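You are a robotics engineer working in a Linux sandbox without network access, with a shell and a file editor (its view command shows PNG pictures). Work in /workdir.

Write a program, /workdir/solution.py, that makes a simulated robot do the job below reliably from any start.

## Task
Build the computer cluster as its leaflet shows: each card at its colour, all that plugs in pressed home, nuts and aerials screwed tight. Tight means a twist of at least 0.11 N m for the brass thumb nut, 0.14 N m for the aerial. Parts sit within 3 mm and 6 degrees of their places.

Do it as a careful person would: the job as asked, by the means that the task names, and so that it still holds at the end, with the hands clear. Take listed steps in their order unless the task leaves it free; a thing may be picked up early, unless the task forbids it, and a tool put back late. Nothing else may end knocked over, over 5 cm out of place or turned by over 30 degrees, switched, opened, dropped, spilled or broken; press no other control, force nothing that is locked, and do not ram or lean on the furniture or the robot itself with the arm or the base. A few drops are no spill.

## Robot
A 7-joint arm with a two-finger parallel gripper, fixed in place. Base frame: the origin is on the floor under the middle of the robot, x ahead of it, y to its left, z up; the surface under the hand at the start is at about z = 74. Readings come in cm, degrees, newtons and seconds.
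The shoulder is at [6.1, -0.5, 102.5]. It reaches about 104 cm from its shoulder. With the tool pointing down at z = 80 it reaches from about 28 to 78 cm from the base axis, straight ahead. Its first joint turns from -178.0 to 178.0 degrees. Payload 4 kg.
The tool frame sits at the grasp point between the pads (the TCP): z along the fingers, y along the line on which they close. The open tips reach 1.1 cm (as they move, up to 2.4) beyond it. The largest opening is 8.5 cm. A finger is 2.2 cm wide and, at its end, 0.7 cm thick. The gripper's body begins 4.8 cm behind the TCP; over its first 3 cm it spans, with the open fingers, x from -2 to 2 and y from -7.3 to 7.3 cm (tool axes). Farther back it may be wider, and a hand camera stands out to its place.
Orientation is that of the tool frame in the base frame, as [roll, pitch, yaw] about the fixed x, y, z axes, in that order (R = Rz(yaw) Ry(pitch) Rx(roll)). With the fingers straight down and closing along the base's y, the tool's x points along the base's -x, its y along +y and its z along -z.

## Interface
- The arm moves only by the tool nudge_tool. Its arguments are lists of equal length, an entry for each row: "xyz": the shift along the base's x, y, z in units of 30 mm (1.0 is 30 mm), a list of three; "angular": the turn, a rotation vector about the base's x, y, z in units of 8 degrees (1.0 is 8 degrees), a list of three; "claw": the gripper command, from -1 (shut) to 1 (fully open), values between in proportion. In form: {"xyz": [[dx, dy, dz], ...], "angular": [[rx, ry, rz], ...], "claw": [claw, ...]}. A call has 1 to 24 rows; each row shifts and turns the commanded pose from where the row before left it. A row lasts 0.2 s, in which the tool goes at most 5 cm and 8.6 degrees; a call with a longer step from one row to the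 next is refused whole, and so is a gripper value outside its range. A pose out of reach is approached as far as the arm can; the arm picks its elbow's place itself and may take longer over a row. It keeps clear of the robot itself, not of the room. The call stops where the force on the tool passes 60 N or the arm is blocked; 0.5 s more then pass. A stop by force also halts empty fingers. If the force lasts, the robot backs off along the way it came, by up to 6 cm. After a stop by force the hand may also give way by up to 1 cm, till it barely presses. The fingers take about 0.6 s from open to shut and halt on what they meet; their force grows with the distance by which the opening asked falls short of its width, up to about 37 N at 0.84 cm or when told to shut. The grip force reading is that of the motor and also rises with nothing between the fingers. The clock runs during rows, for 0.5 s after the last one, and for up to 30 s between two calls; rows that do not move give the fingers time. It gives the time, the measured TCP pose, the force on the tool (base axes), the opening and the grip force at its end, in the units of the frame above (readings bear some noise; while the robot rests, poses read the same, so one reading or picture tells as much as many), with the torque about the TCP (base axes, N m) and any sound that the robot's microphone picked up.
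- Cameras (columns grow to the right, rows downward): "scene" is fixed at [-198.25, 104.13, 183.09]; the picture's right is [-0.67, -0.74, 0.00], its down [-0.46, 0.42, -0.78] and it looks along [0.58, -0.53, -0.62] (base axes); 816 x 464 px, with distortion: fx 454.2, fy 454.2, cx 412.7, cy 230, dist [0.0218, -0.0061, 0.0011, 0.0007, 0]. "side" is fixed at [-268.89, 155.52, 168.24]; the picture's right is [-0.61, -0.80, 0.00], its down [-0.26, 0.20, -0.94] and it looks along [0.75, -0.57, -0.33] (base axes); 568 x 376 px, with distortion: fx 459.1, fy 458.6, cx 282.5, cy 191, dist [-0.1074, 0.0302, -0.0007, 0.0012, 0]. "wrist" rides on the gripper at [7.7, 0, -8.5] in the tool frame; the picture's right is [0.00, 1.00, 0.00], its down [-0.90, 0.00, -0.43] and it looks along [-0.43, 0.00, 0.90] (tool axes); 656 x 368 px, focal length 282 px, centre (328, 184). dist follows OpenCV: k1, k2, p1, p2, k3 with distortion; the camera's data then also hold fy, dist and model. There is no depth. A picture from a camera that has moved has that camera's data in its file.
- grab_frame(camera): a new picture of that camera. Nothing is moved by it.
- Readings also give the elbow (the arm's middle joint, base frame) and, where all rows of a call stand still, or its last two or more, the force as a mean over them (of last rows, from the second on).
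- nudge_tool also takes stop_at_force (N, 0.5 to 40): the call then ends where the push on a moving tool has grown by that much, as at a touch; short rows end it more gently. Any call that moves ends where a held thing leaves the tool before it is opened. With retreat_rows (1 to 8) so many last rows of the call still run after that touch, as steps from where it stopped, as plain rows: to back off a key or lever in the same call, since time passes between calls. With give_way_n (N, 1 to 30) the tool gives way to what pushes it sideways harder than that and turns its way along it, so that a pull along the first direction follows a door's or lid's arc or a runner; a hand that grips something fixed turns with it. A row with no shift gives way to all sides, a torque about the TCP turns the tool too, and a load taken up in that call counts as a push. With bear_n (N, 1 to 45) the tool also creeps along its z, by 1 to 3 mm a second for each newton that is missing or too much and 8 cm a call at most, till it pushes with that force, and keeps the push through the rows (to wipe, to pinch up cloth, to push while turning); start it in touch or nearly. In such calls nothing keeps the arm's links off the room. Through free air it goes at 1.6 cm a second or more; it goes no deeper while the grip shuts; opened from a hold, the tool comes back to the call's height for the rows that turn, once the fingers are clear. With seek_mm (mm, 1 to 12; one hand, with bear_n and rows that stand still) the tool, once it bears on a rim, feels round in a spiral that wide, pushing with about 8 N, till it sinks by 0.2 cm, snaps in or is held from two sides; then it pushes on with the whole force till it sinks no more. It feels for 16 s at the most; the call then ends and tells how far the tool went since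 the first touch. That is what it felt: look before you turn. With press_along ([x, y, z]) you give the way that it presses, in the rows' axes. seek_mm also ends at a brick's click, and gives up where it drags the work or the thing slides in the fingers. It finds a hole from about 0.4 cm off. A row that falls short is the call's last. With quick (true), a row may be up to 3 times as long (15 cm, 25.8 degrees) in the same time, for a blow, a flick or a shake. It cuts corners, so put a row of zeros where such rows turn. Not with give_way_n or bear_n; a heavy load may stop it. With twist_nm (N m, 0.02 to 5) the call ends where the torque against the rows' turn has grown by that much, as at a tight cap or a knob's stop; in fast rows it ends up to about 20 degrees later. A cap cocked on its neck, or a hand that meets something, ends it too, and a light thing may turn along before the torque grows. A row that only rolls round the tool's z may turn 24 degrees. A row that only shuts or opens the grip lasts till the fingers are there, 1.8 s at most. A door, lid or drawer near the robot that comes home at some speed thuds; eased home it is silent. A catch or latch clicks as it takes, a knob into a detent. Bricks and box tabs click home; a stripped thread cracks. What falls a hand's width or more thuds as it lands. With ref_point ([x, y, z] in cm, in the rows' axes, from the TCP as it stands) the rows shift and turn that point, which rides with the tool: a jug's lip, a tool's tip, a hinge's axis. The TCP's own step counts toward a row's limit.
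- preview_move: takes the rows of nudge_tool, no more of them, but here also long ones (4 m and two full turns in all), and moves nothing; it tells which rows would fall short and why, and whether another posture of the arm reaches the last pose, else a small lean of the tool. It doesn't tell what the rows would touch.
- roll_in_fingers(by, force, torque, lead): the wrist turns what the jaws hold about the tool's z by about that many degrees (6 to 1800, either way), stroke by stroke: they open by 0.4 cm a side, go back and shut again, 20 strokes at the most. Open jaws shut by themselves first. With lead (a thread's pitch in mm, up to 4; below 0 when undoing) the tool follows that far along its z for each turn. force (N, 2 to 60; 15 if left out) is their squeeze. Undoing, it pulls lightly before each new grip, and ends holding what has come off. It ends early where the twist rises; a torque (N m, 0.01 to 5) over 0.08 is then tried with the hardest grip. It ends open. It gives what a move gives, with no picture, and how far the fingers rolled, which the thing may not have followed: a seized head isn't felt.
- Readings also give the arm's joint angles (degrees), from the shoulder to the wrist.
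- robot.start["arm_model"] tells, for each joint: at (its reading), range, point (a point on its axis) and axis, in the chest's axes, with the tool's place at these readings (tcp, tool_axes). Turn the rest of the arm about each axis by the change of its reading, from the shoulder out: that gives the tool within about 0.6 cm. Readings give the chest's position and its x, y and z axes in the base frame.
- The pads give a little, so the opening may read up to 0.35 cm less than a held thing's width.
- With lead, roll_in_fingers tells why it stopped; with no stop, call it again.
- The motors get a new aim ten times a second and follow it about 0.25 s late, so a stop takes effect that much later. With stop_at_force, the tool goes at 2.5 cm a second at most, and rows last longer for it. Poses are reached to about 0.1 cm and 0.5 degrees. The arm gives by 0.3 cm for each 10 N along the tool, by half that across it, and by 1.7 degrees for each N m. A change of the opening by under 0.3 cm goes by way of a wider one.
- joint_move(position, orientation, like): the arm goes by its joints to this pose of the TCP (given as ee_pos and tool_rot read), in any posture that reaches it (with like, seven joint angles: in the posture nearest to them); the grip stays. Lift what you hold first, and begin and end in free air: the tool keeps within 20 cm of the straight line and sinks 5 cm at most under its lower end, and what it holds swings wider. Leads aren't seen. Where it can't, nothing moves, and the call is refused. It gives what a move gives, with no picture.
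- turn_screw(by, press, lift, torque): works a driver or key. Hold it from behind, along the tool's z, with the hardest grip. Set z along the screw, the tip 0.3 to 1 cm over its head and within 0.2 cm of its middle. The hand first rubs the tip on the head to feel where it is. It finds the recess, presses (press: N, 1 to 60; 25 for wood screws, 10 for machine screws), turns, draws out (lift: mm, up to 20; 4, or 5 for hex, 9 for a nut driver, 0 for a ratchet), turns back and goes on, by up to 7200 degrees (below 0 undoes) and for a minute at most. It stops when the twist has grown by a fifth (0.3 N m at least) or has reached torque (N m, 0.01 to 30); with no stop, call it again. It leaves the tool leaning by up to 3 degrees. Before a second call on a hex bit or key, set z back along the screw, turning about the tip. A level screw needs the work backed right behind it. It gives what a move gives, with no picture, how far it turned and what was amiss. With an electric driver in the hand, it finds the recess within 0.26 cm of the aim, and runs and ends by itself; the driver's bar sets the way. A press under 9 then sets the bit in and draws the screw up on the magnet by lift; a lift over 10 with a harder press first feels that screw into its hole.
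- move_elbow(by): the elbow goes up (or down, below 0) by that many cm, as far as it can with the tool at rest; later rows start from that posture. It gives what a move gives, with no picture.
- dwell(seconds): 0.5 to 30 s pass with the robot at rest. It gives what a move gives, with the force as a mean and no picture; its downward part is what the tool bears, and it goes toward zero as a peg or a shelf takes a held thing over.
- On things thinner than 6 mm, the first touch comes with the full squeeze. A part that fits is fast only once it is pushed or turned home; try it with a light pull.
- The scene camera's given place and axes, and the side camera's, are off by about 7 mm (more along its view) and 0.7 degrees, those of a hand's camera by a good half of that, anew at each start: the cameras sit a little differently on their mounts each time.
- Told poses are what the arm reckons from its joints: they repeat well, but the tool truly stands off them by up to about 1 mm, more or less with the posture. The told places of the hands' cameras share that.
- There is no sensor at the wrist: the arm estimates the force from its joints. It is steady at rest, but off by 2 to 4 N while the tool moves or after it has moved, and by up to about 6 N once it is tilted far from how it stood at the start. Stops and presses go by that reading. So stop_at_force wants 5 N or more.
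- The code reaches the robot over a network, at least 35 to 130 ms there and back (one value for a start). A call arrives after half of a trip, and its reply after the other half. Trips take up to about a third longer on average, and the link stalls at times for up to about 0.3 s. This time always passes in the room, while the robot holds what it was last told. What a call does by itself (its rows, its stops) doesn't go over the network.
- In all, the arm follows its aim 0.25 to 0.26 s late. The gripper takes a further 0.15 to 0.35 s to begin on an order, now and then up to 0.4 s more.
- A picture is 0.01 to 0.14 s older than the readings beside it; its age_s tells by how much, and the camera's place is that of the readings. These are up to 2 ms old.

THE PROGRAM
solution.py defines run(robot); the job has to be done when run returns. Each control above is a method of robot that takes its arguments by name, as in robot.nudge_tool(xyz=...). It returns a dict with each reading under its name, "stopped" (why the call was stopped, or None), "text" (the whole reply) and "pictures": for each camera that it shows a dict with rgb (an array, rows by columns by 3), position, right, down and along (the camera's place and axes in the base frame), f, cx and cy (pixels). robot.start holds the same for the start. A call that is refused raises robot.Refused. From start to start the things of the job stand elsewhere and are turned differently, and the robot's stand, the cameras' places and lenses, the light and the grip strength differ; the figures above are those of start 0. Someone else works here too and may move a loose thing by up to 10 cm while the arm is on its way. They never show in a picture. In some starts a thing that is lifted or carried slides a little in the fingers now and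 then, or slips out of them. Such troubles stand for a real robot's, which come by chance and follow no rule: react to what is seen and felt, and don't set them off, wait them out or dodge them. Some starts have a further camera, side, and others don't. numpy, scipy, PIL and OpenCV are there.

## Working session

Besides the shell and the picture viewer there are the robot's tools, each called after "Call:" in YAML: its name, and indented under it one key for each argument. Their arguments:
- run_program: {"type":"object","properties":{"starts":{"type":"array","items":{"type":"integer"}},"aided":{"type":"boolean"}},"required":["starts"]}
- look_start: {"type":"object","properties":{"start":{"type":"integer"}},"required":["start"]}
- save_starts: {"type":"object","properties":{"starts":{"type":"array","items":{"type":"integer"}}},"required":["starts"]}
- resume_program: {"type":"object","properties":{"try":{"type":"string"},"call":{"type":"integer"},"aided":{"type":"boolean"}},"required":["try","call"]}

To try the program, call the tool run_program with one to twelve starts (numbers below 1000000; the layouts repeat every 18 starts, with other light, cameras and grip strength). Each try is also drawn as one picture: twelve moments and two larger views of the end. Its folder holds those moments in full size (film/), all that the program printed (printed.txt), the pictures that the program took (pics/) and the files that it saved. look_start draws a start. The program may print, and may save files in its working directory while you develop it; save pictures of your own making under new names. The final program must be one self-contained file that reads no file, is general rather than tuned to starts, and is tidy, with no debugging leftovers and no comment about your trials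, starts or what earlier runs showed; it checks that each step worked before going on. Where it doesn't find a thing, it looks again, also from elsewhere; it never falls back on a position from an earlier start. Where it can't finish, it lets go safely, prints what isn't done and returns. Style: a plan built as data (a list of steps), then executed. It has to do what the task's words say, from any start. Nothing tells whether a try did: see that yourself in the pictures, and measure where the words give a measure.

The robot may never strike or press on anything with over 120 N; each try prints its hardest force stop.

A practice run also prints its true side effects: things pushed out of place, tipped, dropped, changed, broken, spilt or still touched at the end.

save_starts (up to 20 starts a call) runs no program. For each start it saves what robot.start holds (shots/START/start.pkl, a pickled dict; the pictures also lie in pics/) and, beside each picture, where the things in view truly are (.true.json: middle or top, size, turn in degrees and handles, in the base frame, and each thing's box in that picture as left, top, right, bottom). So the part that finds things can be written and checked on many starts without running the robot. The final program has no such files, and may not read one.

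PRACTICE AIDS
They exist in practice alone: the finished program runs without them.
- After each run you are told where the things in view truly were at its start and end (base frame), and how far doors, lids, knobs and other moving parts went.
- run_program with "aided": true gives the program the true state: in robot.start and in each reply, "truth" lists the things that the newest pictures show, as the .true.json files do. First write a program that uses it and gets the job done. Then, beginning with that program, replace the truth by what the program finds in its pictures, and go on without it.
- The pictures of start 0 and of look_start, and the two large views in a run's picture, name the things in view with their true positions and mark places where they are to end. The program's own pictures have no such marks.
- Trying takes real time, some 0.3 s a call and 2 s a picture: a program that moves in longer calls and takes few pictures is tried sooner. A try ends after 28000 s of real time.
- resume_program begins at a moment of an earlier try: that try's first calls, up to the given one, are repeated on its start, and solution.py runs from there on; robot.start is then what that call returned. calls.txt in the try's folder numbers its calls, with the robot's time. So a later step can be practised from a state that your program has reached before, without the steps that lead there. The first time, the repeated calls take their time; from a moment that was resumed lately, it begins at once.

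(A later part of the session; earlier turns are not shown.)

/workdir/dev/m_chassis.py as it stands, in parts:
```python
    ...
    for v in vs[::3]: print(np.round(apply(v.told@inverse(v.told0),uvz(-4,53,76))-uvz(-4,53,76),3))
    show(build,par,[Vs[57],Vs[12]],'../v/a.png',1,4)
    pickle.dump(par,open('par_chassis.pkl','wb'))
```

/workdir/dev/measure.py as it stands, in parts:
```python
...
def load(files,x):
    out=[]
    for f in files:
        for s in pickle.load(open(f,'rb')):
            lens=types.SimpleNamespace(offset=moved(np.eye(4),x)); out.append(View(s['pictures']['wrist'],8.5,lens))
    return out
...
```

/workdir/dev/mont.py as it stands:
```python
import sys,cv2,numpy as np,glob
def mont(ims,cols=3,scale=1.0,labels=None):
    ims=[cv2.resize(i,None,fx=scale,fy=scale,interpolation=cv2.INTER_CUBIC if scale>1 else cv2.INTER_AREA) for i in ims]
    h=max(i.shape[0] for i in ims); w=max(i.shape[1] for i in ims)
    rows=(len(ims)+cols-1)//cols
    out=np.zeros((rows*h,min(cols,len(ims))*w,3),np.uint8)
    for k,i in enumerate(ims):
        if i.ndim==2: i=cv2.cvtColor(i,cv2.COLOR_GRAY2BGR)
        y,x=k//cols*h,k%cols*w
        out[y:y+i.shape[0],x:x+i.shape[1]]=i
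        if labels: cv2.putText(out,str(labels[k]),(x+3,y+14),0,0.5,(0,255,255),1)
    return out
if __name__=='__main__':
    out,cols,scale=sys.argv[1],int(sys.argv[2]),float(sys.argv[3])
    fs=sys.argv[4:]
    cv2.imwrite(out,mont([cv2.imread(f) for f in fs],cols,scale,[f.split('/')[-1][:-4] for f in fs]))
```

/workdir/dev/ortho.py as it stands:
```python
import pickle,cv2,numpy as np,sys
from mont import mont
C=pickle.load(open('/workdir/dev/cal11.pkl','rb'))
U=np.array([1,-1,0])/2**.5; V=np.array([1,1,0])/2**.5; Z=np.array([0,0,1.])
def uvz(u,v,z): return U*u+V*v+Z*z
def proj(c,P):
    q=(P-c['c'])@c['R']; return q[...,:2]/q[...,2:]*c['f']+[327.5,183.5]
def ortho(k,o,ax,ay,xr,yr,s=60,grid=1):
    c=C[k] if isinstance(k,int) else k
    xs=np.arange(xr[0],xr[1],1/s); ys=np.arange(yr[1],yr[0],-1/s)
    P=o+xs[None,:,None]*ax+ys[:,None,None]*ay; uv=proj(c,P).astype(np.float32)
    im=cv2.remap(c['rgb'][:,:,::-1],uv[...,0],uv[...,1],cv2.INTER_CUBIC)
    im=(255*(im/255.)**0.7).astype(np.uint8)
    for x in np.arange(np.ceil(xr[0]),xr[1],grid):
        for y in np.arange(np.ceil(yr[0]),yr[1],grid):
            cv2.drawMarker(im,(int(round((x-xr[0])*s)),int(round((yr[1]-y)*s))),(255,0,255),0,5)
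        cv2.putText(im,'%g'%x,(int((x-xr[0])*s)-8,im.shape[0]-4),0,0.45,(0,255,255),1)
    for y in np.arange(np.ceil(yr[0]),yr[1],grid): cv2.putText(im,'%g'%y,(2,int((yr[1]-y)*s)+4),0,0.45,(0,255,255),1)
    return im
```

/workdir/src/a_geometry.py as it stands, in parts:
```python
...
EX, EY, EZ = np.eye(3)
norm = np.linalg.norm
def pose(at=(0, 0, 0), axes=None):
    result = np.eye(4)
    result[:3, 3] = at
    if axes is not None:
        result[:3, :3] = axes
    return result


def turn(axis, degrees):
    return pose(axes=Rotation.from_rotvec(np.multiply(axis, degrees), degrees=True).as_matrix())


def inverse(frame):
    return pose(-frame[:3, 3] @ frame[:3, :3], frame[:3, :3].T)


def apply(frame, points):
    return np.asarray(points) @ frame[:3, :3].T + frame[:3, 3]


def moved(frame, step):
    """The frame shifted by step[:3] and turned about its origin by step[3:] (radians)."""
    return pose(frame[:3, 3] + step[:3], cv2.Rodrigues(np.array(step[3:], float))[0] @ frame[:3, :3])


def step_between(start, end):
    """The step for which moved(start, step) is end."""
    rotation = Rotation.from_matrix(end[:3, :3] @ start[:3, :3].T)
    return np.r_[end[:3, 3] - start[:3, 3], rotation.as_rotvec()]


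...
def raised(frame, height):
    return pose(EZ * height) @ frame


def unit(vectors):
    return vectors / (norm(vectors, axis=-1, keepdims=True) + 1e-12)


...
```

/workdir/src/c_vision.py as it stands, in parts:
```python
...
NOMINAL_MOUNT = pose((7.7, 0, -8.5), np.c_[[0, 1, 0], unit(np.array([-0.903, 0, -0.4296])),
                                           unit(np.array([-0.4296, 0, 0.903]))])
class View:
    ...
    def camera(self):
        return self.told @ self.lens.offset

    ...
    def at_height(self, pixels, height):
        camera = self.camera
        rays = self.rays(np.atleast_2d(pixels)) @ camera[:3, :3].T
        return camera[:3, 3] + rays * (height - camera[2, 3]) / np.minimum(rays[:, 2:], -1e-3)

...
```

View /workdir/v/a.png

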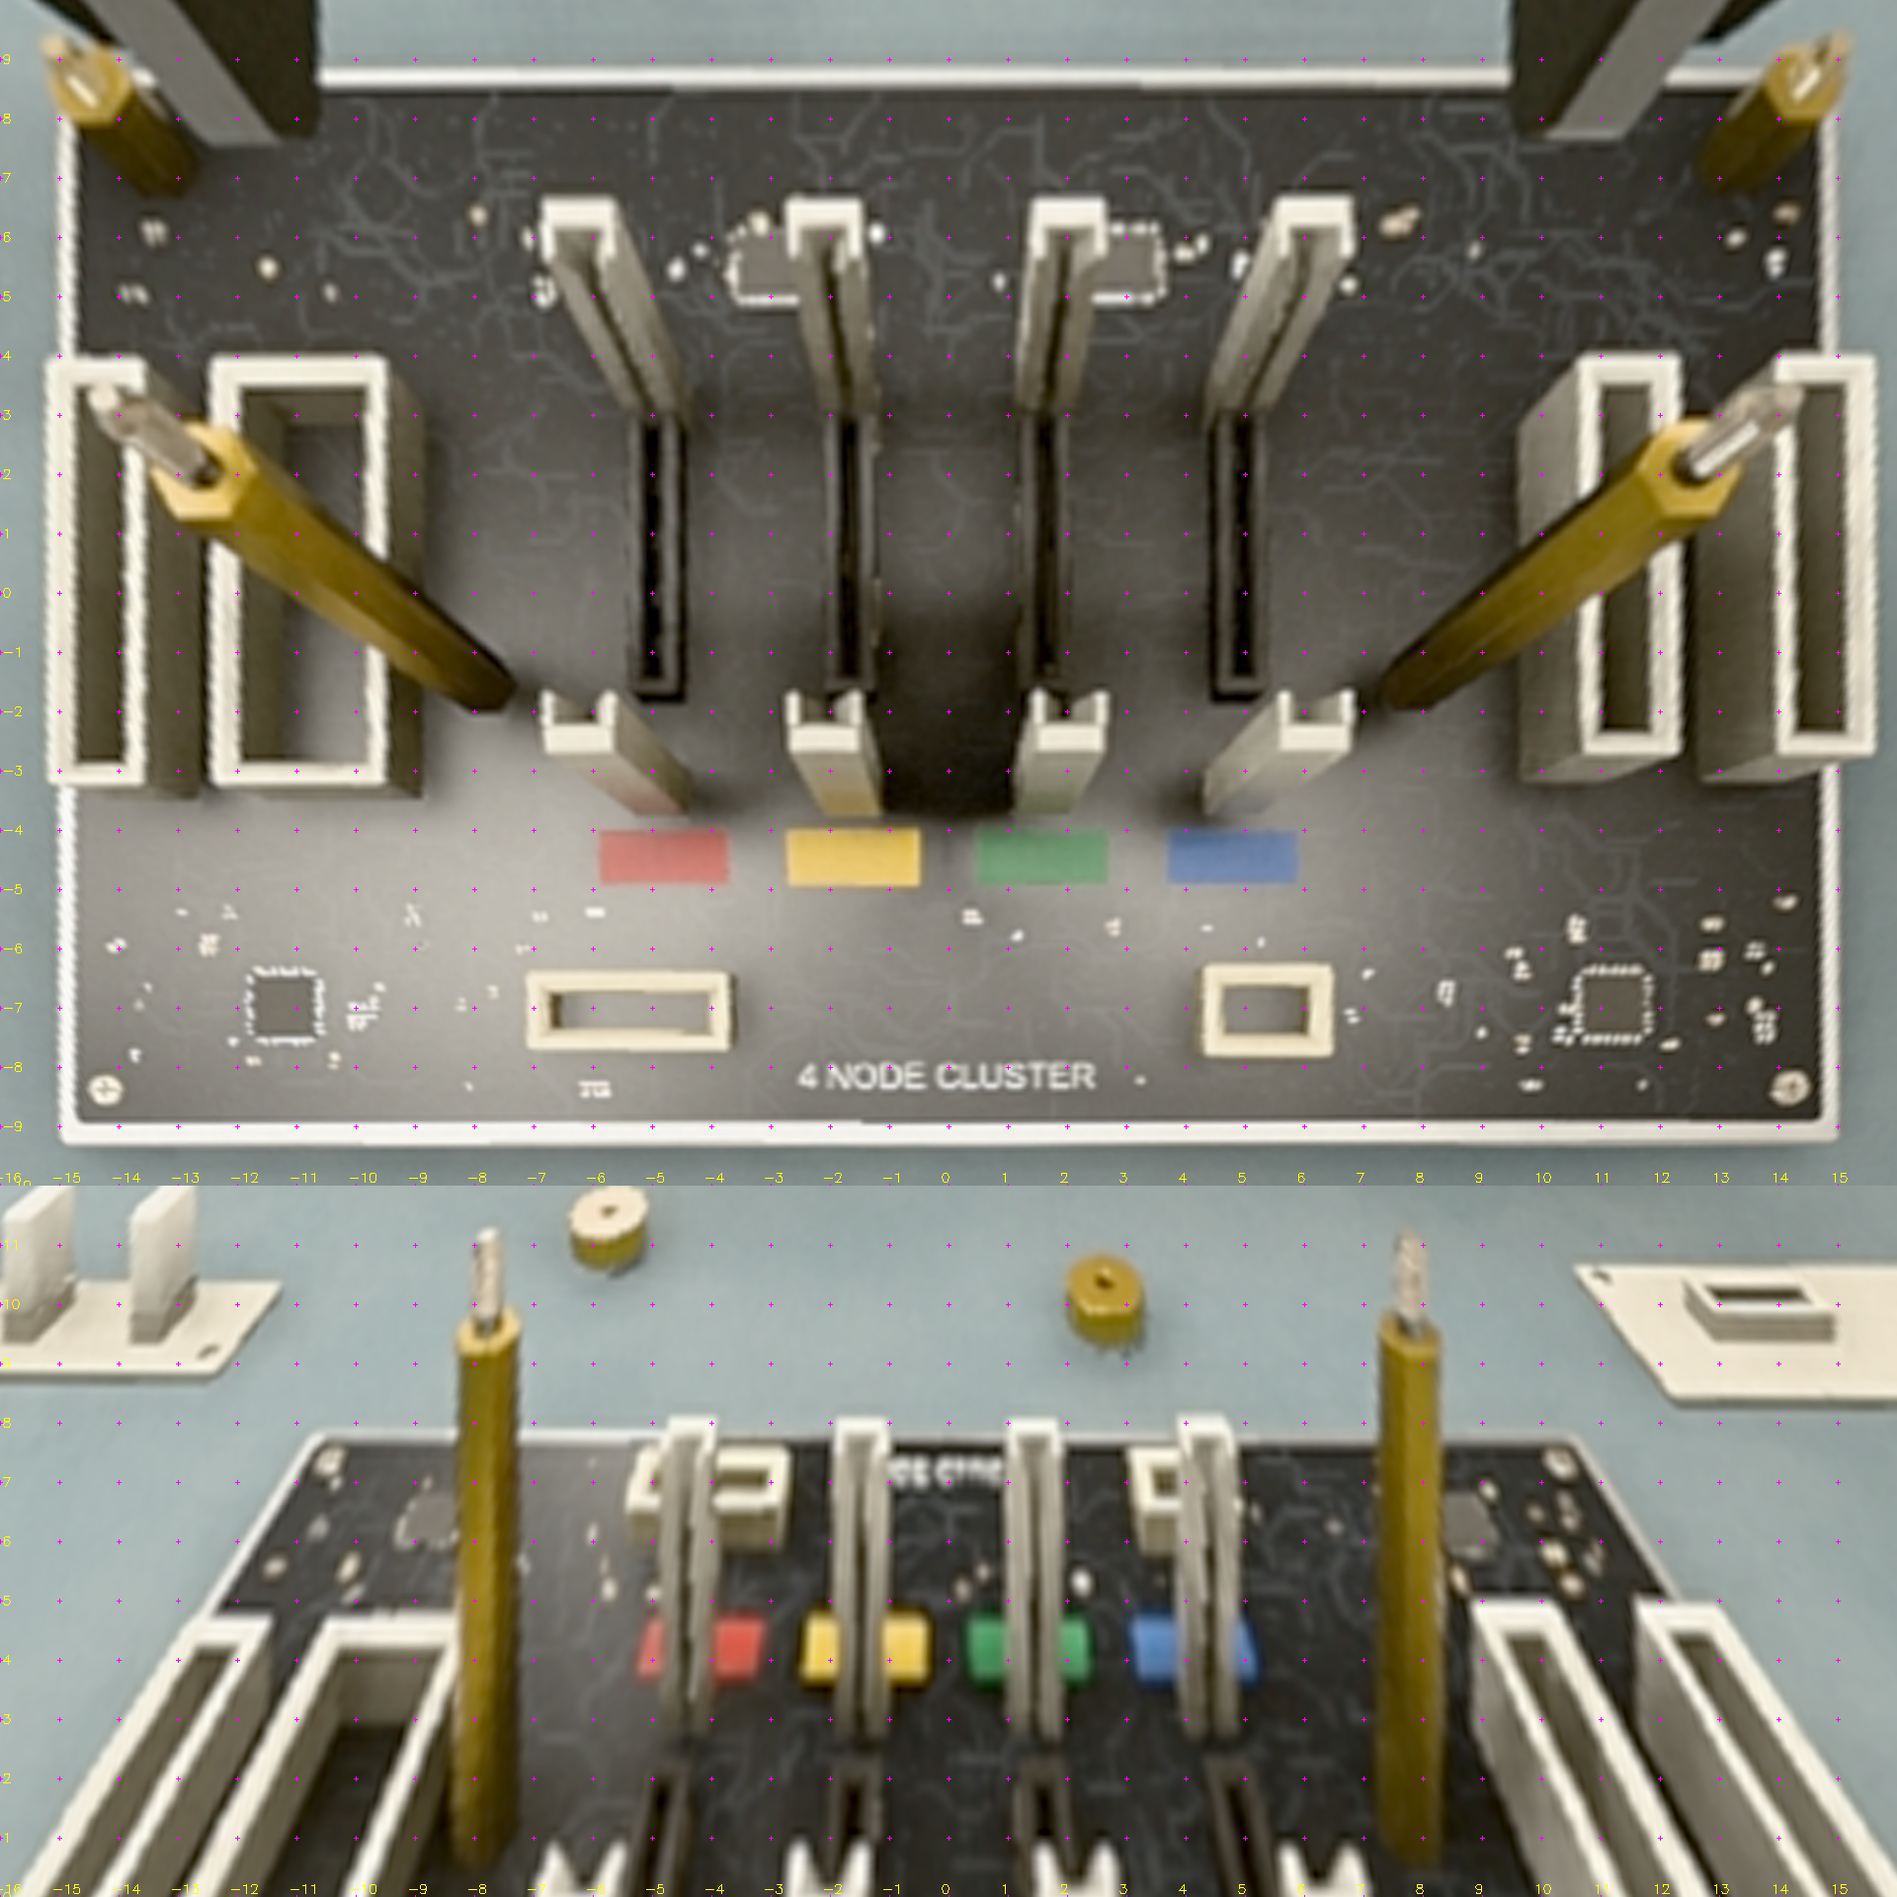

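```bash
cd /workdir/dev; sed -i "s/moved(np.eye(4),x))/moved(np.eye(4),x[:6]))/" measure.py; sed -i "s/'..\/v\/a.png',1,4/'..\/v\/a.png',1,3/" m_chassis.py; rm ../v/a.png; python3 m_chassis.py
```

```text
med 0.239 u=-4.005(6) v=53.015(6) yaw=-44.991(33) pw=30.363(23) pd=18.209(14) ph=0.700(17) bw=29.518(22) bd=17.854(13) bh=1.026(16) pitch=3.197(2) ly=-4.457(3) lw=2.236(4) ld=0.935(3) ry0=-3.558(3) ry1=3.250(3) rw=0.937(2) rd=0.401(2) rh=6.167(17) px=7.802(5) py=-1.553(2) pD=1.095(2) pH=9.541(18) sD=0.491(4) sH=10.940(20) jx=13.250(10) jy=7.233(6) jD=1.309(6) jH=2.941(18) jsD=0.502(9) jsH=3.859(22) fx=-10.197(7) fw=2.043(3) fd=6.027(6) fh=2.556(16) fy=-0.159(2) dx=-13.401(10) dw=0.830(3) dd=6.018(7) dh=2.528(17) dy=-0.154(3) wall=0.344(1) s1=10.398(7) s2=13.394(10) sw=0.810(2) sd=5.402(6) sh=3.169(16) sy=-0.156(2) mx=-5.196(5) my=-7.057(5) mw=2.605(7) md=0.611(4) mh=1.884(16) nx=5.197(4) ny=-7.057(5) nw=1.403(6) nd=0.808(5) mwall=0.342(2)
13.525873899459839
[-0.2199  0.3006  0.1791 -0.0035 -0.0029  0.0004]
[0.016  0.0167 0.019  0.0003 0.0002 0.0003]
[-0.009  0.     0.002]
[-0.008 -0.026 -0.025]
[-0.014  0.023  0.005]
[ 0.006  0.019 -0.006]
[-0.013 -0.023 -0.018]
[-0.009 -0.004 -0.004]
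[ 0.014 -0.034  0.019]
[-0.002  0.014 -0.006]
[ 0.009 -0.01   0.013]
```

View /workdir/v/a.png

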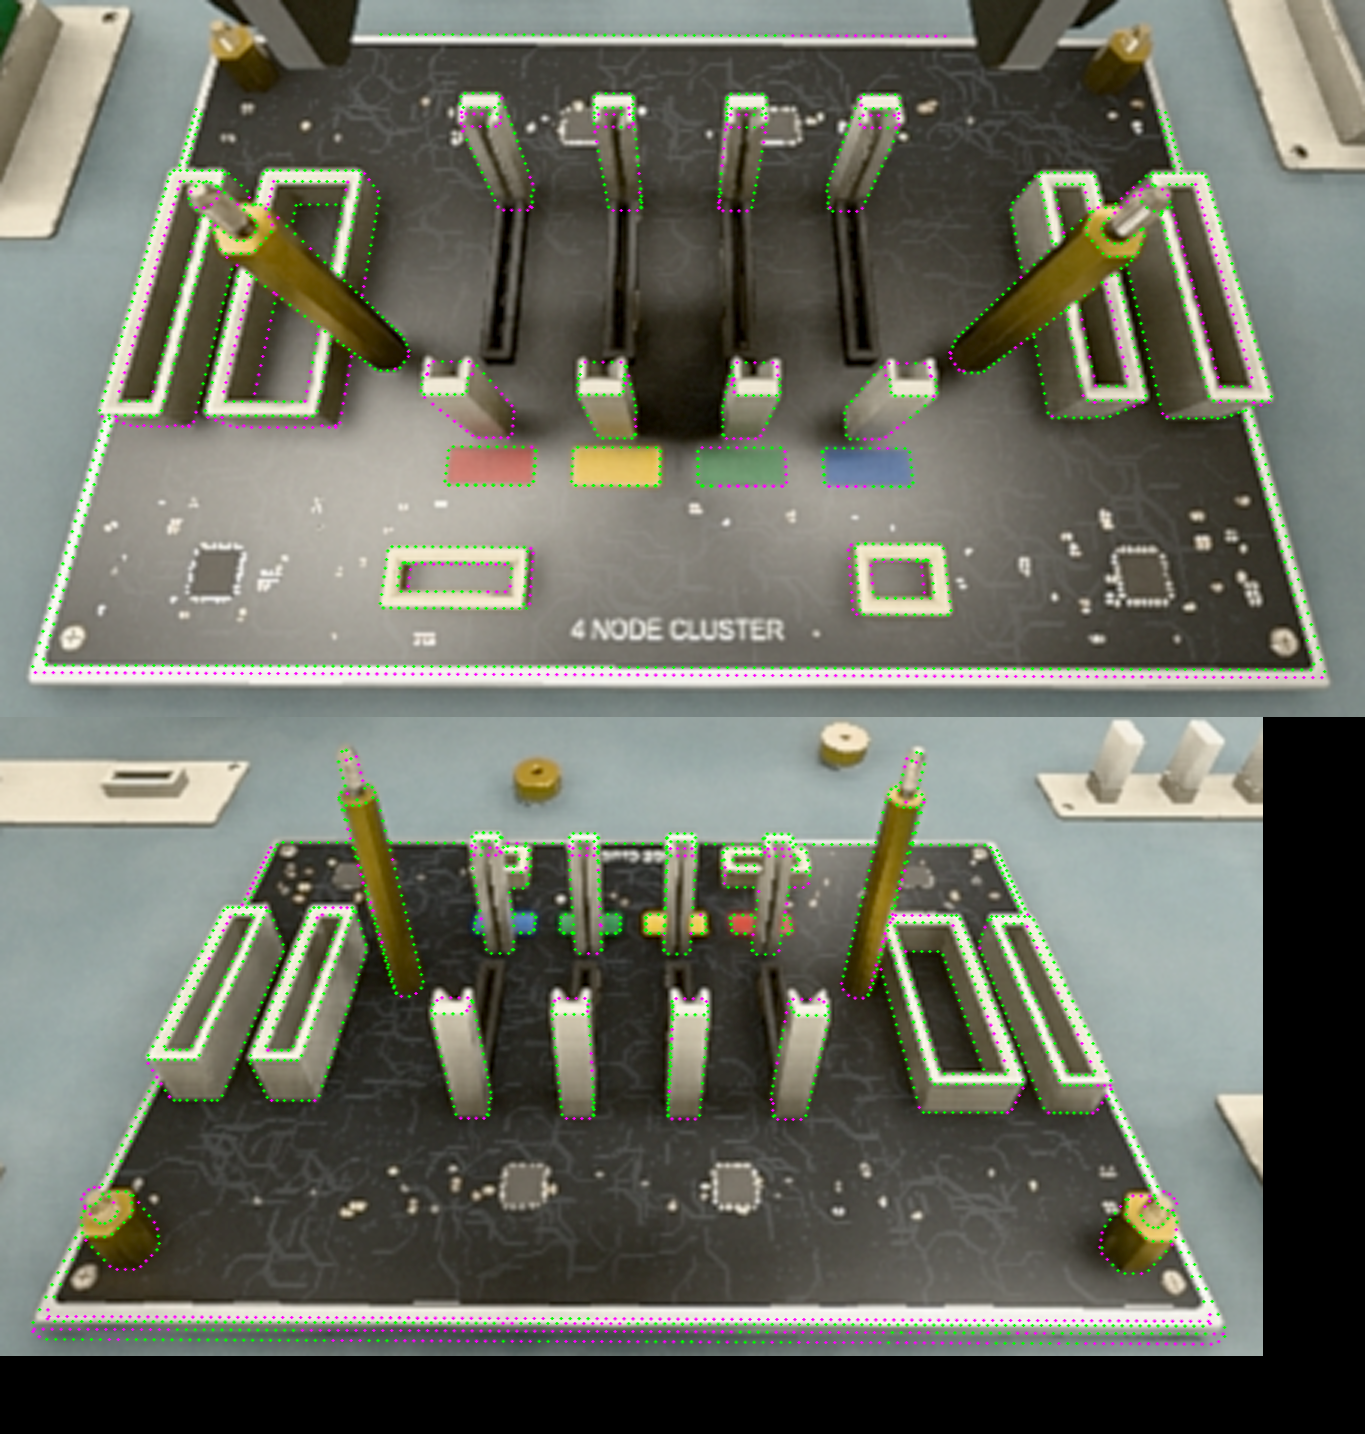

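```bash
cd /workdir; cat > dev/lib1.py <<'EOF'
import pickle,time,sys
exec(open('/workdir/src/a_geometry.py').read())
U=np.array([1,-1,0])/2**.5; V=np.array([1,1,0])/2**.5
def uvz(u,v,z): return U*u+V*v+EZ*z
def touv(p): return np.round([p@U,p@V,p[2]],2)
def down(at,head,lean=0): return pose(at)@turn(EZ,head)@turn(EY,180-lean)
class Arm:
    def __init__(s,robot):
        s.r=robot; s.take(robot.start); s.claw=1.0; s.shots=[]
    def take(s,d):
        s.d=d; s.T=pose(d['ee_pos'],Rotation.from_euler('xyz',d['tool_rot'],degrees=True).as_matrix()); return d
    def go(s,T,step=4.0,astep=8.0,**kw):
        st=step_between(s.T,T); dp=st[:3]; rv=np.degrees(st[3:])
        n=int(max(1,np.ceil(norm(dp)/step),np.ceil(norm(rv)/astep))); left=n
        while left:
            k=min(24,left); left-=k
            s.take(s.r.nudge_tool(xyz=[list(dp/n/3)]*k,angular=[list(rv/n/8)]*k,claw=[s.claw]*k,**kw))
            if s.d['stopped']: print('STOP',s.d['stopped'],touv(s.T[:3,3]),s.d['contact_force']); break
        return s.d
    def fine(s,T,n=4,gain=1.0,tol=0.03):
        out=[]
        for k in range(n+1):
            st=step_between(s.T,T); out.append('%.2f/%.2f/%.1f'%(norm(st[:2]),st[2],np.degrees(norm(st[3:]))))
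            if norm(st[:2])<tol or k==n: break
            s.go(moved(s.T,st*gain))
        print('  fine',*out)
    def still(s,n=1,**kw): return s.take(s.r.nudge_tool(xyz=[[0,0,0]]*n,angular=[[0,0,0]]*n,claw=[s.claw]*n,**kw))
    def grip(s,w):
        s.claw=float(np.clip(w/4.25-1,-1,1)); s.still(); print('  grip',w,s.d['grip_width'],s.d['grip_force'],s.d['contact_force'])
    def over(s,T,z=95):
        A=s.T.copy(); A[2,3]=max(z,A[2,3]); s.go(A); B=T.copy(); B[2,3]=max(z,B[2,3]); s.go(B); s.go(T)
    def snap(s,tag=''):
        d=s.r.grab_frame(camera='wrist'); d['read']={k:v for k,v in s.d.items() if k not in('pictures','truth')}; d['tag']=tag; s.shots.append(d); return d
    def save(s,n='shots.pkl'): pickle.dump(s.shots,open(n,'wb'))
    def say(s,tag=''):
        d=s.d; known=('stopped','text','time_s','ee_pos','tool_rot','contact_force','moment','grip_width','grip_force','joint angles','elbow',"joints allow a turn about the tool's z of",'chest position','chest axes','truth','pictures')
        print(tag,d['time_s'],touv(s.T[:3,3]),'F',d['contact_force'],'M',d['moment'],'w',d['grip_width'],d['stopped'],{k:v for k,v in d.items() if k not in known})
    def view(s,target,h,dist,lean=0,off=0.25,z=88):
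        T=down((0,0,0),h,lean); al=T[:3,:3]@unit(np.array([-0.43+off,0,0.9]))
        T[:3,3]=target-al*dist-T[:3,:3]@np.array([7.7,0,-8.5]); s.over(T,z); return s.snap()
EOF
cat > solution.py <<'EOF'
exec(open('/workdir/dev/lib1.py').read())
def run(robot):
    a=Arm(robot)
    a.go(down(uvz(-15,45,100),-70)); 
    def lay(name,at,h,opening,spot,zlow,tilt=50):
        a.over(down(at+EZ*5,h)); a.grip(opening); a.go(down(at,h),2); a.fine(down(at,h)); a.grip(0); a.snap(name)
        a.go(down(at+EZ*4,h),1); a.say(name)
        a.over(down(uvz(*spot,92),-135),97); a.snap(name)
        T=pose(uvz(*spot,92))@turn(V,tilt)@down((0,0,0),-135); a.go(T); a.go(raised(T,zlow+3-92)); a.go(raised(T,zlow-92),stop_at_force=8)
        a.grip(8.5); a.say(); a.go(raised(T,0)); a.say()
        for hh,l in ((-135,0),(-200,20),(-70,20)): d=a.view(uvz(spot[0]-4*np.sign(tilt),spot[1],74.5),hh,16,l,z=80)
        for t in d['truth']:
            if t['tilt']>5: print(t)
    lay('card',uvz(-24.9,59.4,83),-135,3.2,(5,38),81.5)
    lay('drive',uvz(17.3,61.4,82.3),-135,3.0,(20,72),81.5,-50)
    lay('filter',uvz(25.3,61.4,81.8),-135,3.0,(36,48),81,-50)
    lay('stick',uvz(-25.4,39.85,78.6),-135,2.5,(-22,34),79.5)
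    lay('aerial',uvz(25,50.9,83),-135,3,(-32,34),82)
    lay('power',np.array([49,46.3,77.6]),-67,4.5,(-42,58),79.5,55)
    lay('radio',np.array([34.7,8.7,77.2]),-111,4.5,(-45,42),79.5,55)
    a.save()
EOF
```

```text
(no output)
```

Call:
run_program:
  starts: [11]
  aided: true

```text
start 11: the program ran to its end; ended at 282 s after 222 calls; force stops 0; side effects: none; picture: runs/005_start11/film.png
truly, at the start (base frame, cm): cluster chassis middle [34.6, 40.3, 79.6], turned -45.0 degrees; dust filter middle [61.4, 25.6, 77.9], turned -45.0 degrees; cluster fan middle [41.2, 54.2, 77.0], turned -87.0 degrees; locking bar middle [6.0, 61.8, 74.4], turned 115.0 degrees; red computer card middle [21.9, 62.2, 78.6], turned -45.0 degrees; boot stick middle [3.1, 53.5, 76.2], turned -45.0 degrees; yellow computer card middle [16.8, 67.3, 78.6], turned -45.0 degrees; boot stick middle [5.5, 51.1, 76.2], turned -45.0 degrees; green computer card middle [24.5, 59.7, 78.6], turned -45.0 degrees; boot stick middle [7.9, 48.6, 76.2], turned -45.0 degrees; blue computer card middle [19.4, 64.8, 78.6], turned -45.0 degrees; boot stick middle [10.3, 46.2, 76.2], turned -45.0 degrees; storage drive middle [55.7, 31.3, 78.3], turned -45.0 degrees; storage drive middle [58.5, 28.4, 78.3], turned -45.0 degrees; power module middle [49.0, 46.4, 75.7], turned -67.0 degrees; radio module middle [34.7, 8.7, 75.3], turned -111.0 degrees
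truly, at the end (base frame, cm): cluster chassis middle [34.6, 40.3, 79.6], turned -45.0 degrees; dust filter middle [61.1, 7.2, 74.4], turned 140.0 degrees; cluster fan middle [41.2, 54.2, 77.0], turned -87.0 degrees; locking bar middle [6.0, 61.8, 74.4], turned 115.0 degrees; red computer card middle [22.0, 62.2, 78.6], turned -45.0 degrees; boot stick middle [3.1, 53.4, 76.2], turned -45.0 degrees; yellow computer card middle [16.8, 67.4, 78.6], turned -45.0 degrees; boot stick middle [5.5, 51.1, 76.2], turned -45.0 degrees; green computer card middle [24.3, 59.9, 78.6], turned -45.0 degrees; boot stick middle [7.9, 48.6, 76.2], turned -45.0 degrees; blue computer card middle [19.4, 64.8, 78.6], turned -45.0 degrees; boot stick middle [8.7, 39.5, 74.4], turned -124.0 degrees; storage drive middle [65.8, 35.6, 74.4], turned -45.0 degrees; storage drive middle [58.5, 28.4, 78.3], turned -45.0 degrees; power module middle [1.8, 80.3, 75.6], turned 151.0 degrees; radio module middle [-1.5, 61.7, 75.2], turned -135.0 degrees
: [65.8, 35.6, 74.4], 'size': [0.8, 5.4, 7.8], 'yaw': -45.0, 'tilt': 90, 'foot_top_z': [74.0, 74.8]}
  grip 4.5 4.51 0.1 [0.0, 0.9, -1.2]
  fine 0.03/0.01/0.2
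  grip 0 2.59 39.7 [-1.3, 0.4, 0.8]
power 214.9 [ 1.87 67.42 81.61] F [-0.5, 0.4, -2.3] M [-0.18, -0.07, 0.11] w 2.59 None {}
STOP stopped in row 1: the force on the tool changed by as much as was asked; the commanded pose now lies on the row's line, as far along as the tool got [-42.68  58.15  84.51] [1.1, 1.4, 1.4]
  grip 8.5 8.24 0.1 [-8.9, 19.3, 5.8]
 227.8 [-44.03  57.79  85.32] F [-8.9, 19.3, 5.8] M [-0.15, 0.29, 0.64] w 8.24 None {'mean force': [-4.24, 11.24, 4.59]}
 228.9 [-40.61  58.37  91.07] F [1.9, 2.2, -2.6] M [-0.07, 0.44, 0.27] w 8.53 None {}
{'name': 'dust filter', 'centre': [61.1, 7.2, 74.4], 'size': [0.8, 6.0, 7.0], 'yaw': 140.0, 'tilt': 90, 'foot_top_z': [74.0, 74.8]}
{'name': 'boot stick', 'centre': [8.7, 39.5, 74.4], 'size': [0.8, 1.6, 3.4], 'yaw': -124.0, 'tilt': 90, 'foot_top_z': [74.0, 74.8]}
{'name': 'storage drive', 'centre': [65.8, 35.6, 74.4], 'size': [0.8, 5.4, 7.8], 'yaw': -45.0, 'tilt': 90, 'foot_top_z': [74.0, 74.8]}
{'name': 'power module', 'centre': [1.8, 80.3, 75.6], 'size': [5.2, 2.6, 3.4], 'yaw': 151.0, 'tilt': 101, 'foot_top_z': [74.0, 77.2]}
{'name': 'aerial', 'centre': [0.2, 48.1, 74.6], 'size': [1.3, 1.3, 9.0], 'yaw': 135.0, 'tilt': 92, 'foot_top_z': [73.8, 75.4]}
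  grip 4.5 4.51 0.1 [0.3, 0.3, -1.2]
  fine 0.07/-0.02/0.2 0.11/0.00/0.2 0.03/0.02/0.5
  grip 0 2.4 39.9 [0.8, 0.3, 0.5]
radio 255.6 [18.4  30.6  81.19] F [0.3, 0.6, -2.6] M [-0.18, 0.01, 0.15] w 2.4 None {}
  grip 8.5 8.53 0.1 [1.4, 2.7, -0.6]
 268.4 [-44.99  41.99  79.43] F [1.4, 2.7, -0.6] M [-0.25, 0.34, 0.39] w 8.53 None {'mean force': [1.97, 2.71, -0.78]}
 269.9 [-44.96  41.99  92.02] F [1.9, 1.5, -2.8] M [0.05, 0.43, 0.23] w 8.53 None {}
{'name': 'dust filter', 'centre': [61.1, 7.2, 74.4], 'size': [0.8, 6.0, 7.0], 'yaw': 140.0, 'tilt': 90, 'foot_top_z': [74.0, 74.8]}
{'name': 'boot stick', 'centre': [8.7, 39.5, 74.4], 'size': [0.8, 1.6, 3.4], 'yaw': -124.0, 'tilt': 90, 'foot_top_z': [74.0, 74.8]}
{'name': 'storage drive', 'centre': [65.8, 35.6, 74.4], 'size': [0.8, 5.4, 7.8], 'yaw': -45.0, 'tilt': 90, 'foot_top_z': [74.0, 74.8]}
{'name': 'power module', 'centre': [1.8, 80.3, 75.6], 'size': [5.2, 2.6, 3.4], 'yaw': 151.0, 'tilt': 101, 'foot_top_z': [74.0, 77.2]}
{'name': 'radio module', 'centre': [-1.5, 61.7, 75.2], 'size': [3.8, 2.4, 2.6], 'yaw': -135.0, 'tilt': 90, 'foot_top_z': [74.0, 76.4]}
```

```bash
cd /workdir; grep -v "^{" runs/005_start11/printed.txt | head -42 | cut -c1-260; python3 -c "
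import sys,glob,cv2,pickle; sys.path.insert(0,'dev'); from mont import mont
S=pickle.load(open('runs/005_start11/shots.pkl','rb'))
ims=[s['pictures']['wrist']['rgb'][::-1,::-1,::-1][:,100:556] for s in S]
cv2.imwrite('v/a.png',mont(ims,5,0.7,list(range(len(ims)))))
"
```

```text
  grip 3.2 3.21 0.1 [-1.4, -0.5, -0.8]
  fine 0.18/-1.36/1.2 0.39/-1.13/1.6 0.93/-0.31/0.4 0.14/1.32/1.5 0.10/1.31/0.9
  grip 0 5.0 22.9 [-6.3, 20.4, -1.8]
STOP stopped in row 5: the held thing left the tool; the commanded pose is now the measured one [-23.97  59.03  84.92] [-0.6, 0.0, 0.2]
card 14.5 [-23.97  59.03  84.92] F [-0.6, 0.0, 0.2] M [-0.03, -0.02, 0.03] w 0.0 stopped in row 5: the held thing left the tool; the commanded pose is now the measured one {'stopped in row 5': 'the held thing left the tool; the commanded pose is now the measur
  grip 8.5 8.53 0.0 [1.4, 2.7, 0.6]
 27.3 [ 5.01 38.01 81.59] F [1.4, 2.7, 0.6] M [-0.35, 0.14, 0.36] w 8.53 None {'mean force': [1.54, 2.32, 0.59]}
 28.6 [ 4.97 38.04 92.03] F [2.6, 1.2, -3.3] M [0.01, 0.52, 0.33] w 8.53 None {}
  grip 3.0 2.97 0.1 [-1.5, 0.3, -1.0]
  fine 0.12/0.09/0.4 0.03/0.01/0.3 0.04/-0.01/0.3 0.09/-0.04/0.4 0.08/-0.01/0.4
  grip 0 0.81 39.7 [-1.2, 0.2, -0.2]
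drive 57.2 [17.35 61.37 86.33] F [-0.9, 0.6, -2.5] M [-0.01, -0.09, 0.17] w 0.81 None {}
  grip 8.5 8.53 0.1 [-1.3, -3.0, -1.4]
 69.4 [20.02 71.98 81.5 ] F [-1.3, -3.0, -1.4] M [0.11, -0.19, 0.5] w 8.53 None {'mean force': [-0.98, -2.84, -1.42]}
 71.4 [20.02 72.02 91.9 ] F [-0.3, -1.5, -0.3] M [0.0, -0.2, 0.44] w 8.53 None {}
  grip 3.0 3.05 0.1 [0.3, -1.0, -1.0]
  fine 0.09/0.00/0.3 0.10/0.00/0.6 0.08/0.00/0.4 0.06/0.01/0.3 0.08/0.00/0.5
  grip 0 0.81 38.9 [0.0, 0.9, -1.1]
filter 96.8 [25.28 61.48 85.87] F [-0.1, 0.5, -2.2] M [-0.19, -0.12, 0.0] w 0.81 None {}
  grip 8.5 8.53 0.2 [0.0, -2.3, -0.9]
 107.3 [36.01 47.98 80.95] F [0.0, -2.3, -0.9] M [0.04, -0.19, 0.4] w 8.53 None {'mean force': [-0.03, -2.31, -0.89]}
 108.5 [35.88 48.03 92.05] F [-1.0, -3.0, -1.9] M [0.11, -0.31, 0.37] w 8.53 None {}
  grip 2.5 2.48 0.1 [0.7, -0.3, -0.9]
  fine 0.02/0.01/0.1
  grip 0 0.81 40.1 [0.4, -0.3, -0.4]
stick 134.1 [-25.39  39.87  82.62] F [-0.5, 0.4, -1.1] M [-0.14, -0.02, 0.0] w 0.81 None {}
  grip 8.5 8.53 0.0 [1.5, 1.8, -2.3]
 145.2 [-21.97  34.06  79.53] F [1.5, 1.8, -2.3] M [-0.02, 0.5, 0.3] w 8.53 None {'mean force': [1.24, 1.64, -2.26]}
 146.6 [-22.03  33.9   92.07] F [1.6, 1.7, -3.2] M [0.17, 0.49, 0.25] w 8.53 None {}
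  grip 3 2.97 0.1 [-0.4, 0.3, -0.8]
  fine 0.06/-0.01/0.1 0.06/0.01/0.1 0.05/0.04/0.1 0.08/0.00/0.4 0.06/0.02/0.1
  grip 0 1.0 39.4 [-1.2, -0.9, -0.7]
aerial 176.2 [25.01 50.95 87.06] F [-1.2, 0.3, -2.3] M [-0.2, -0.22, 0.04] w 1.0 None {}
  grip 8.5 8.53 0.0 [1.4, 3.0, -0.7]
 188.5 [-31.97  34.05  81.98] F [1.4, 3.0, -0.7] M [-0.37, 0.28, 0.43] w 8.53 None {'mean force': [1.92, 2.92, -0.97]}
 189.7 [-32.04  34.03  92.09] F [1.8, 3.6, -2.3] M [-0.3, 0.28, 0.49] w 8.53 None {}
  grip 4.5 4.51 0.1 [0.0, 0.9, -1.2]
  fine 0.03/0.01/0.2
  grip 0 2.59 39.7 [-1.3, 0.4, 0.8]
power 214.9 [ 1.87 67.42 81.61] F [-0.5, 0.4, -2.3] M [-0.18, -0.07, 0.11] w 2.59 None {}
STOP stopped in row 1: the force on the tool changed by as much as was asked; the commanded pose now lies on the row's line, as far along as the tool got [-42.68  58.15  84.51] [1.1, 1.4, 1.4]
  grip 8.5 8.24 0.1 [-8.9, 19.3, 5.8]
```

View /workdir/v/a.png

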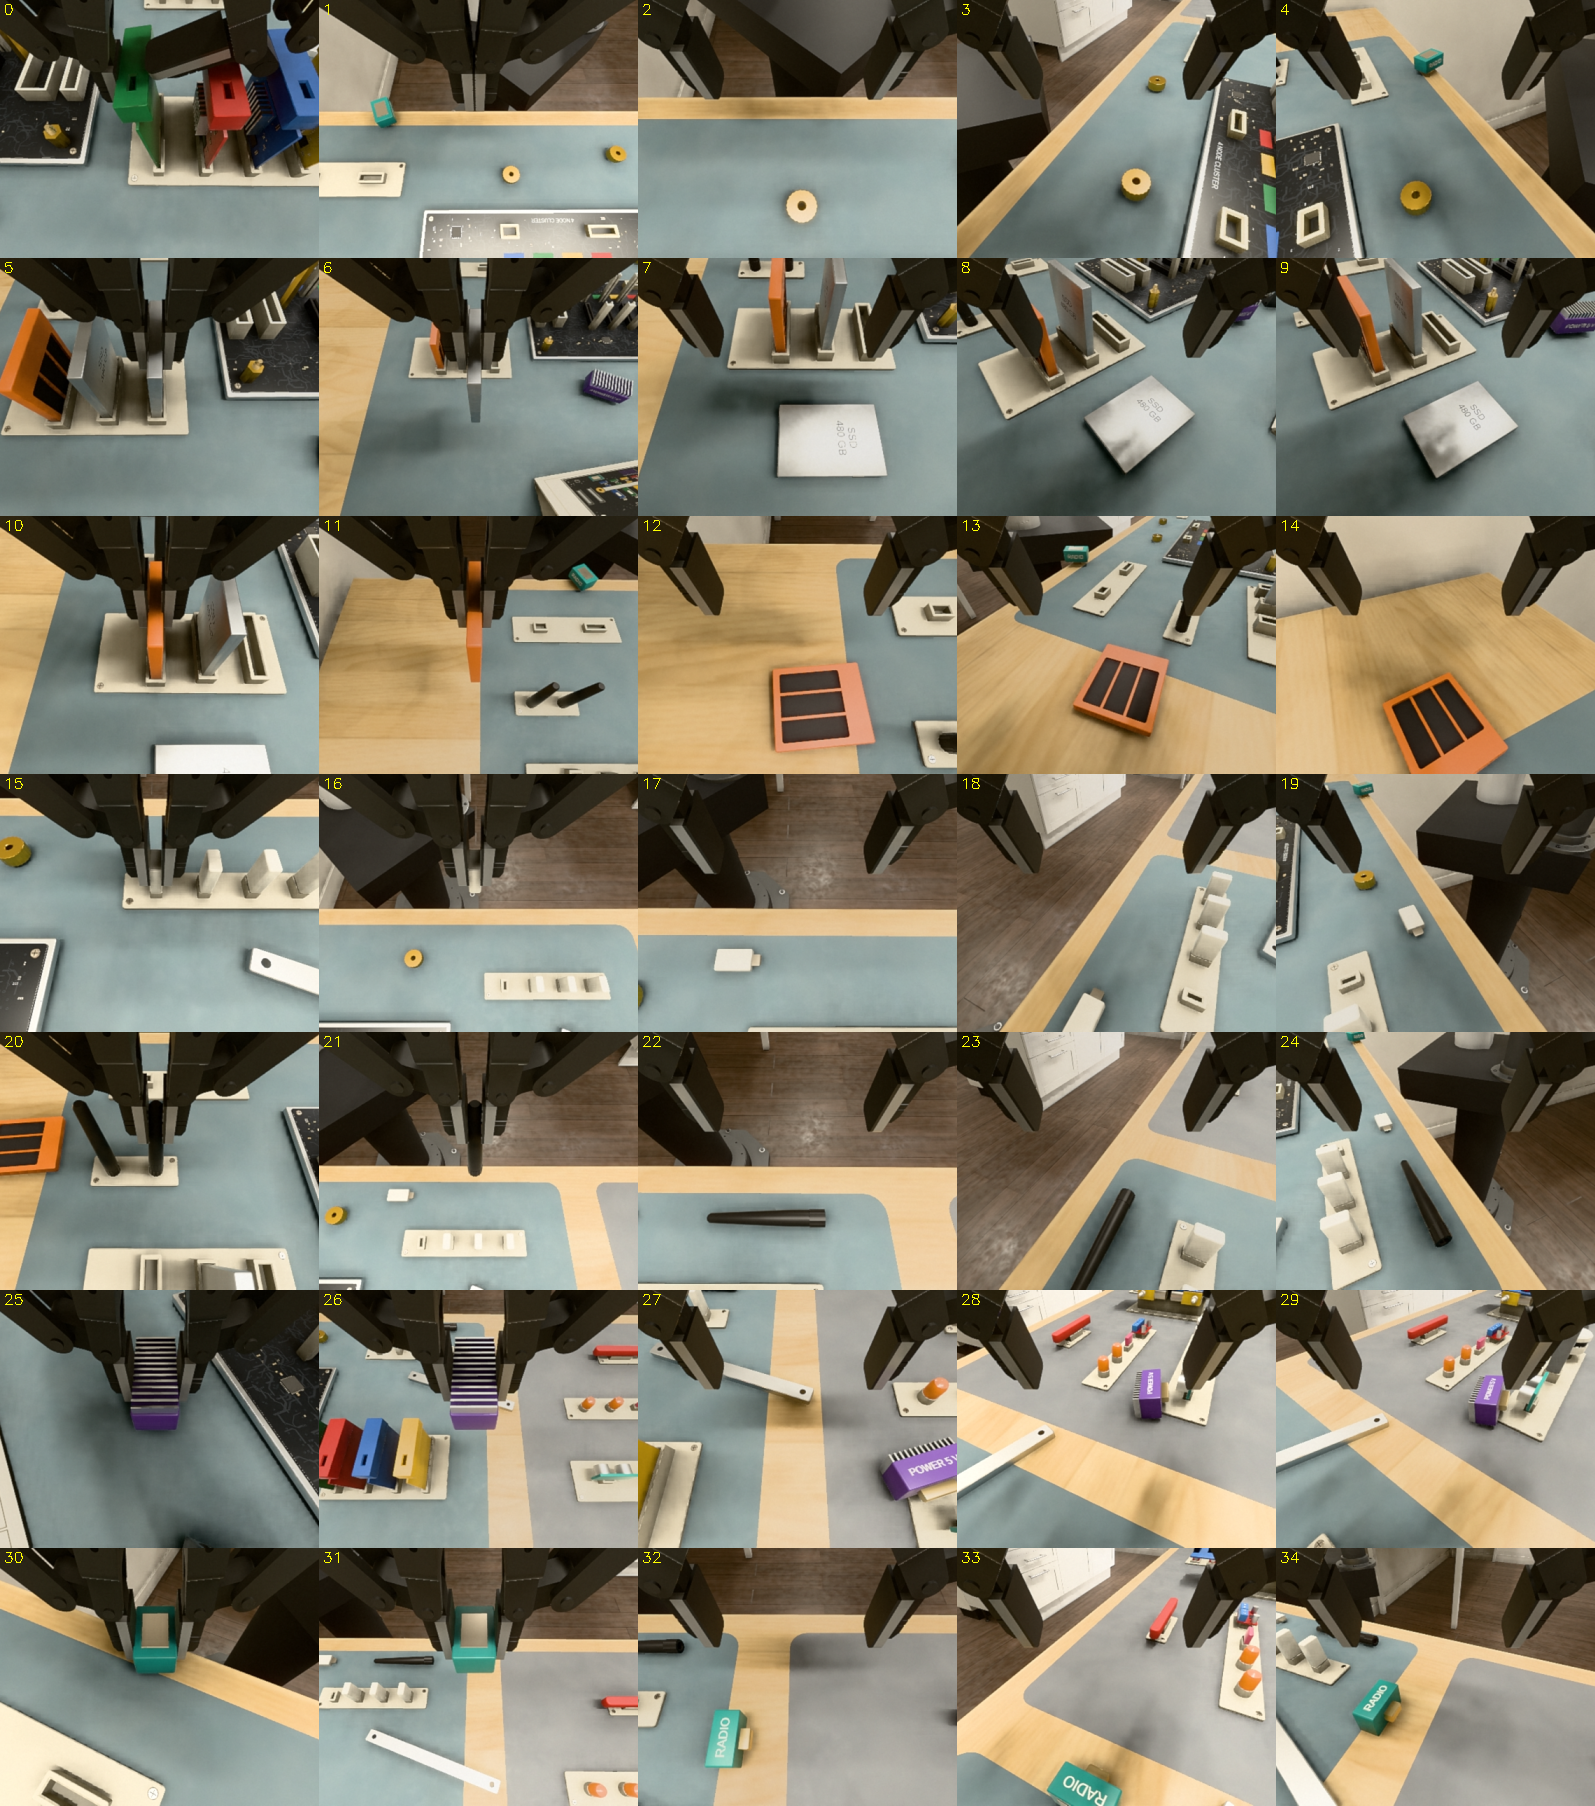

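```bash
cd /workdir/dev; cat > t1.py <<'EOF'
from measure import *
from ortho import ortho
x=np.load('x11b.npy')
F=load(['/workdir/runs/004_start11/fingers.pkl'],x); L=load(['/workdir/runs/005_start11/shots.pkl'],x)
def c(v): return dict(rgb=v.rgb,R=v.camera[:3,:3],c=v.camera[:3,3],f=v.focal)
ims=[]
for v in (F[0],F[2],F[4]):
    T=v.told@inverse(NOMINAL_MOUNT); cc=c(v); cc['rgb']=(255*(v.rgb/255.)**0.6).astype(np.uint8)
    ims.append(ortho(cc,apply(T,[1.1,0,0]),T[:3,1],-T[:3,2],(-1,8),(-3,5),60))
a=np.hstack(ims)
ims=[ortho(c(L[17]),np.array([8.7,39.5,74.6]),U,V,(-3,3),(-3,3),60),ortho(c(L[22]),np.array([0.2,48.1,74.6]),U,V,(-5,5),(-3,3),60),ortho(c(L[32]),np.array([-1.5,61.7,75.6]),U,V,(-2.5,2.5),(-3,3),60),ortho(c(L[2]),L[2].at_height(np.array([656-234-100.,368-295]),75.3)[0],U,V,(-3,3),(-3,3),60)]
cv2.imwrite('../v/a.png',np.vstack([a,np.hstack(ims)]))
EOF
rm ../v/a.png; python3 t1.py
```

```text
(no output)
```

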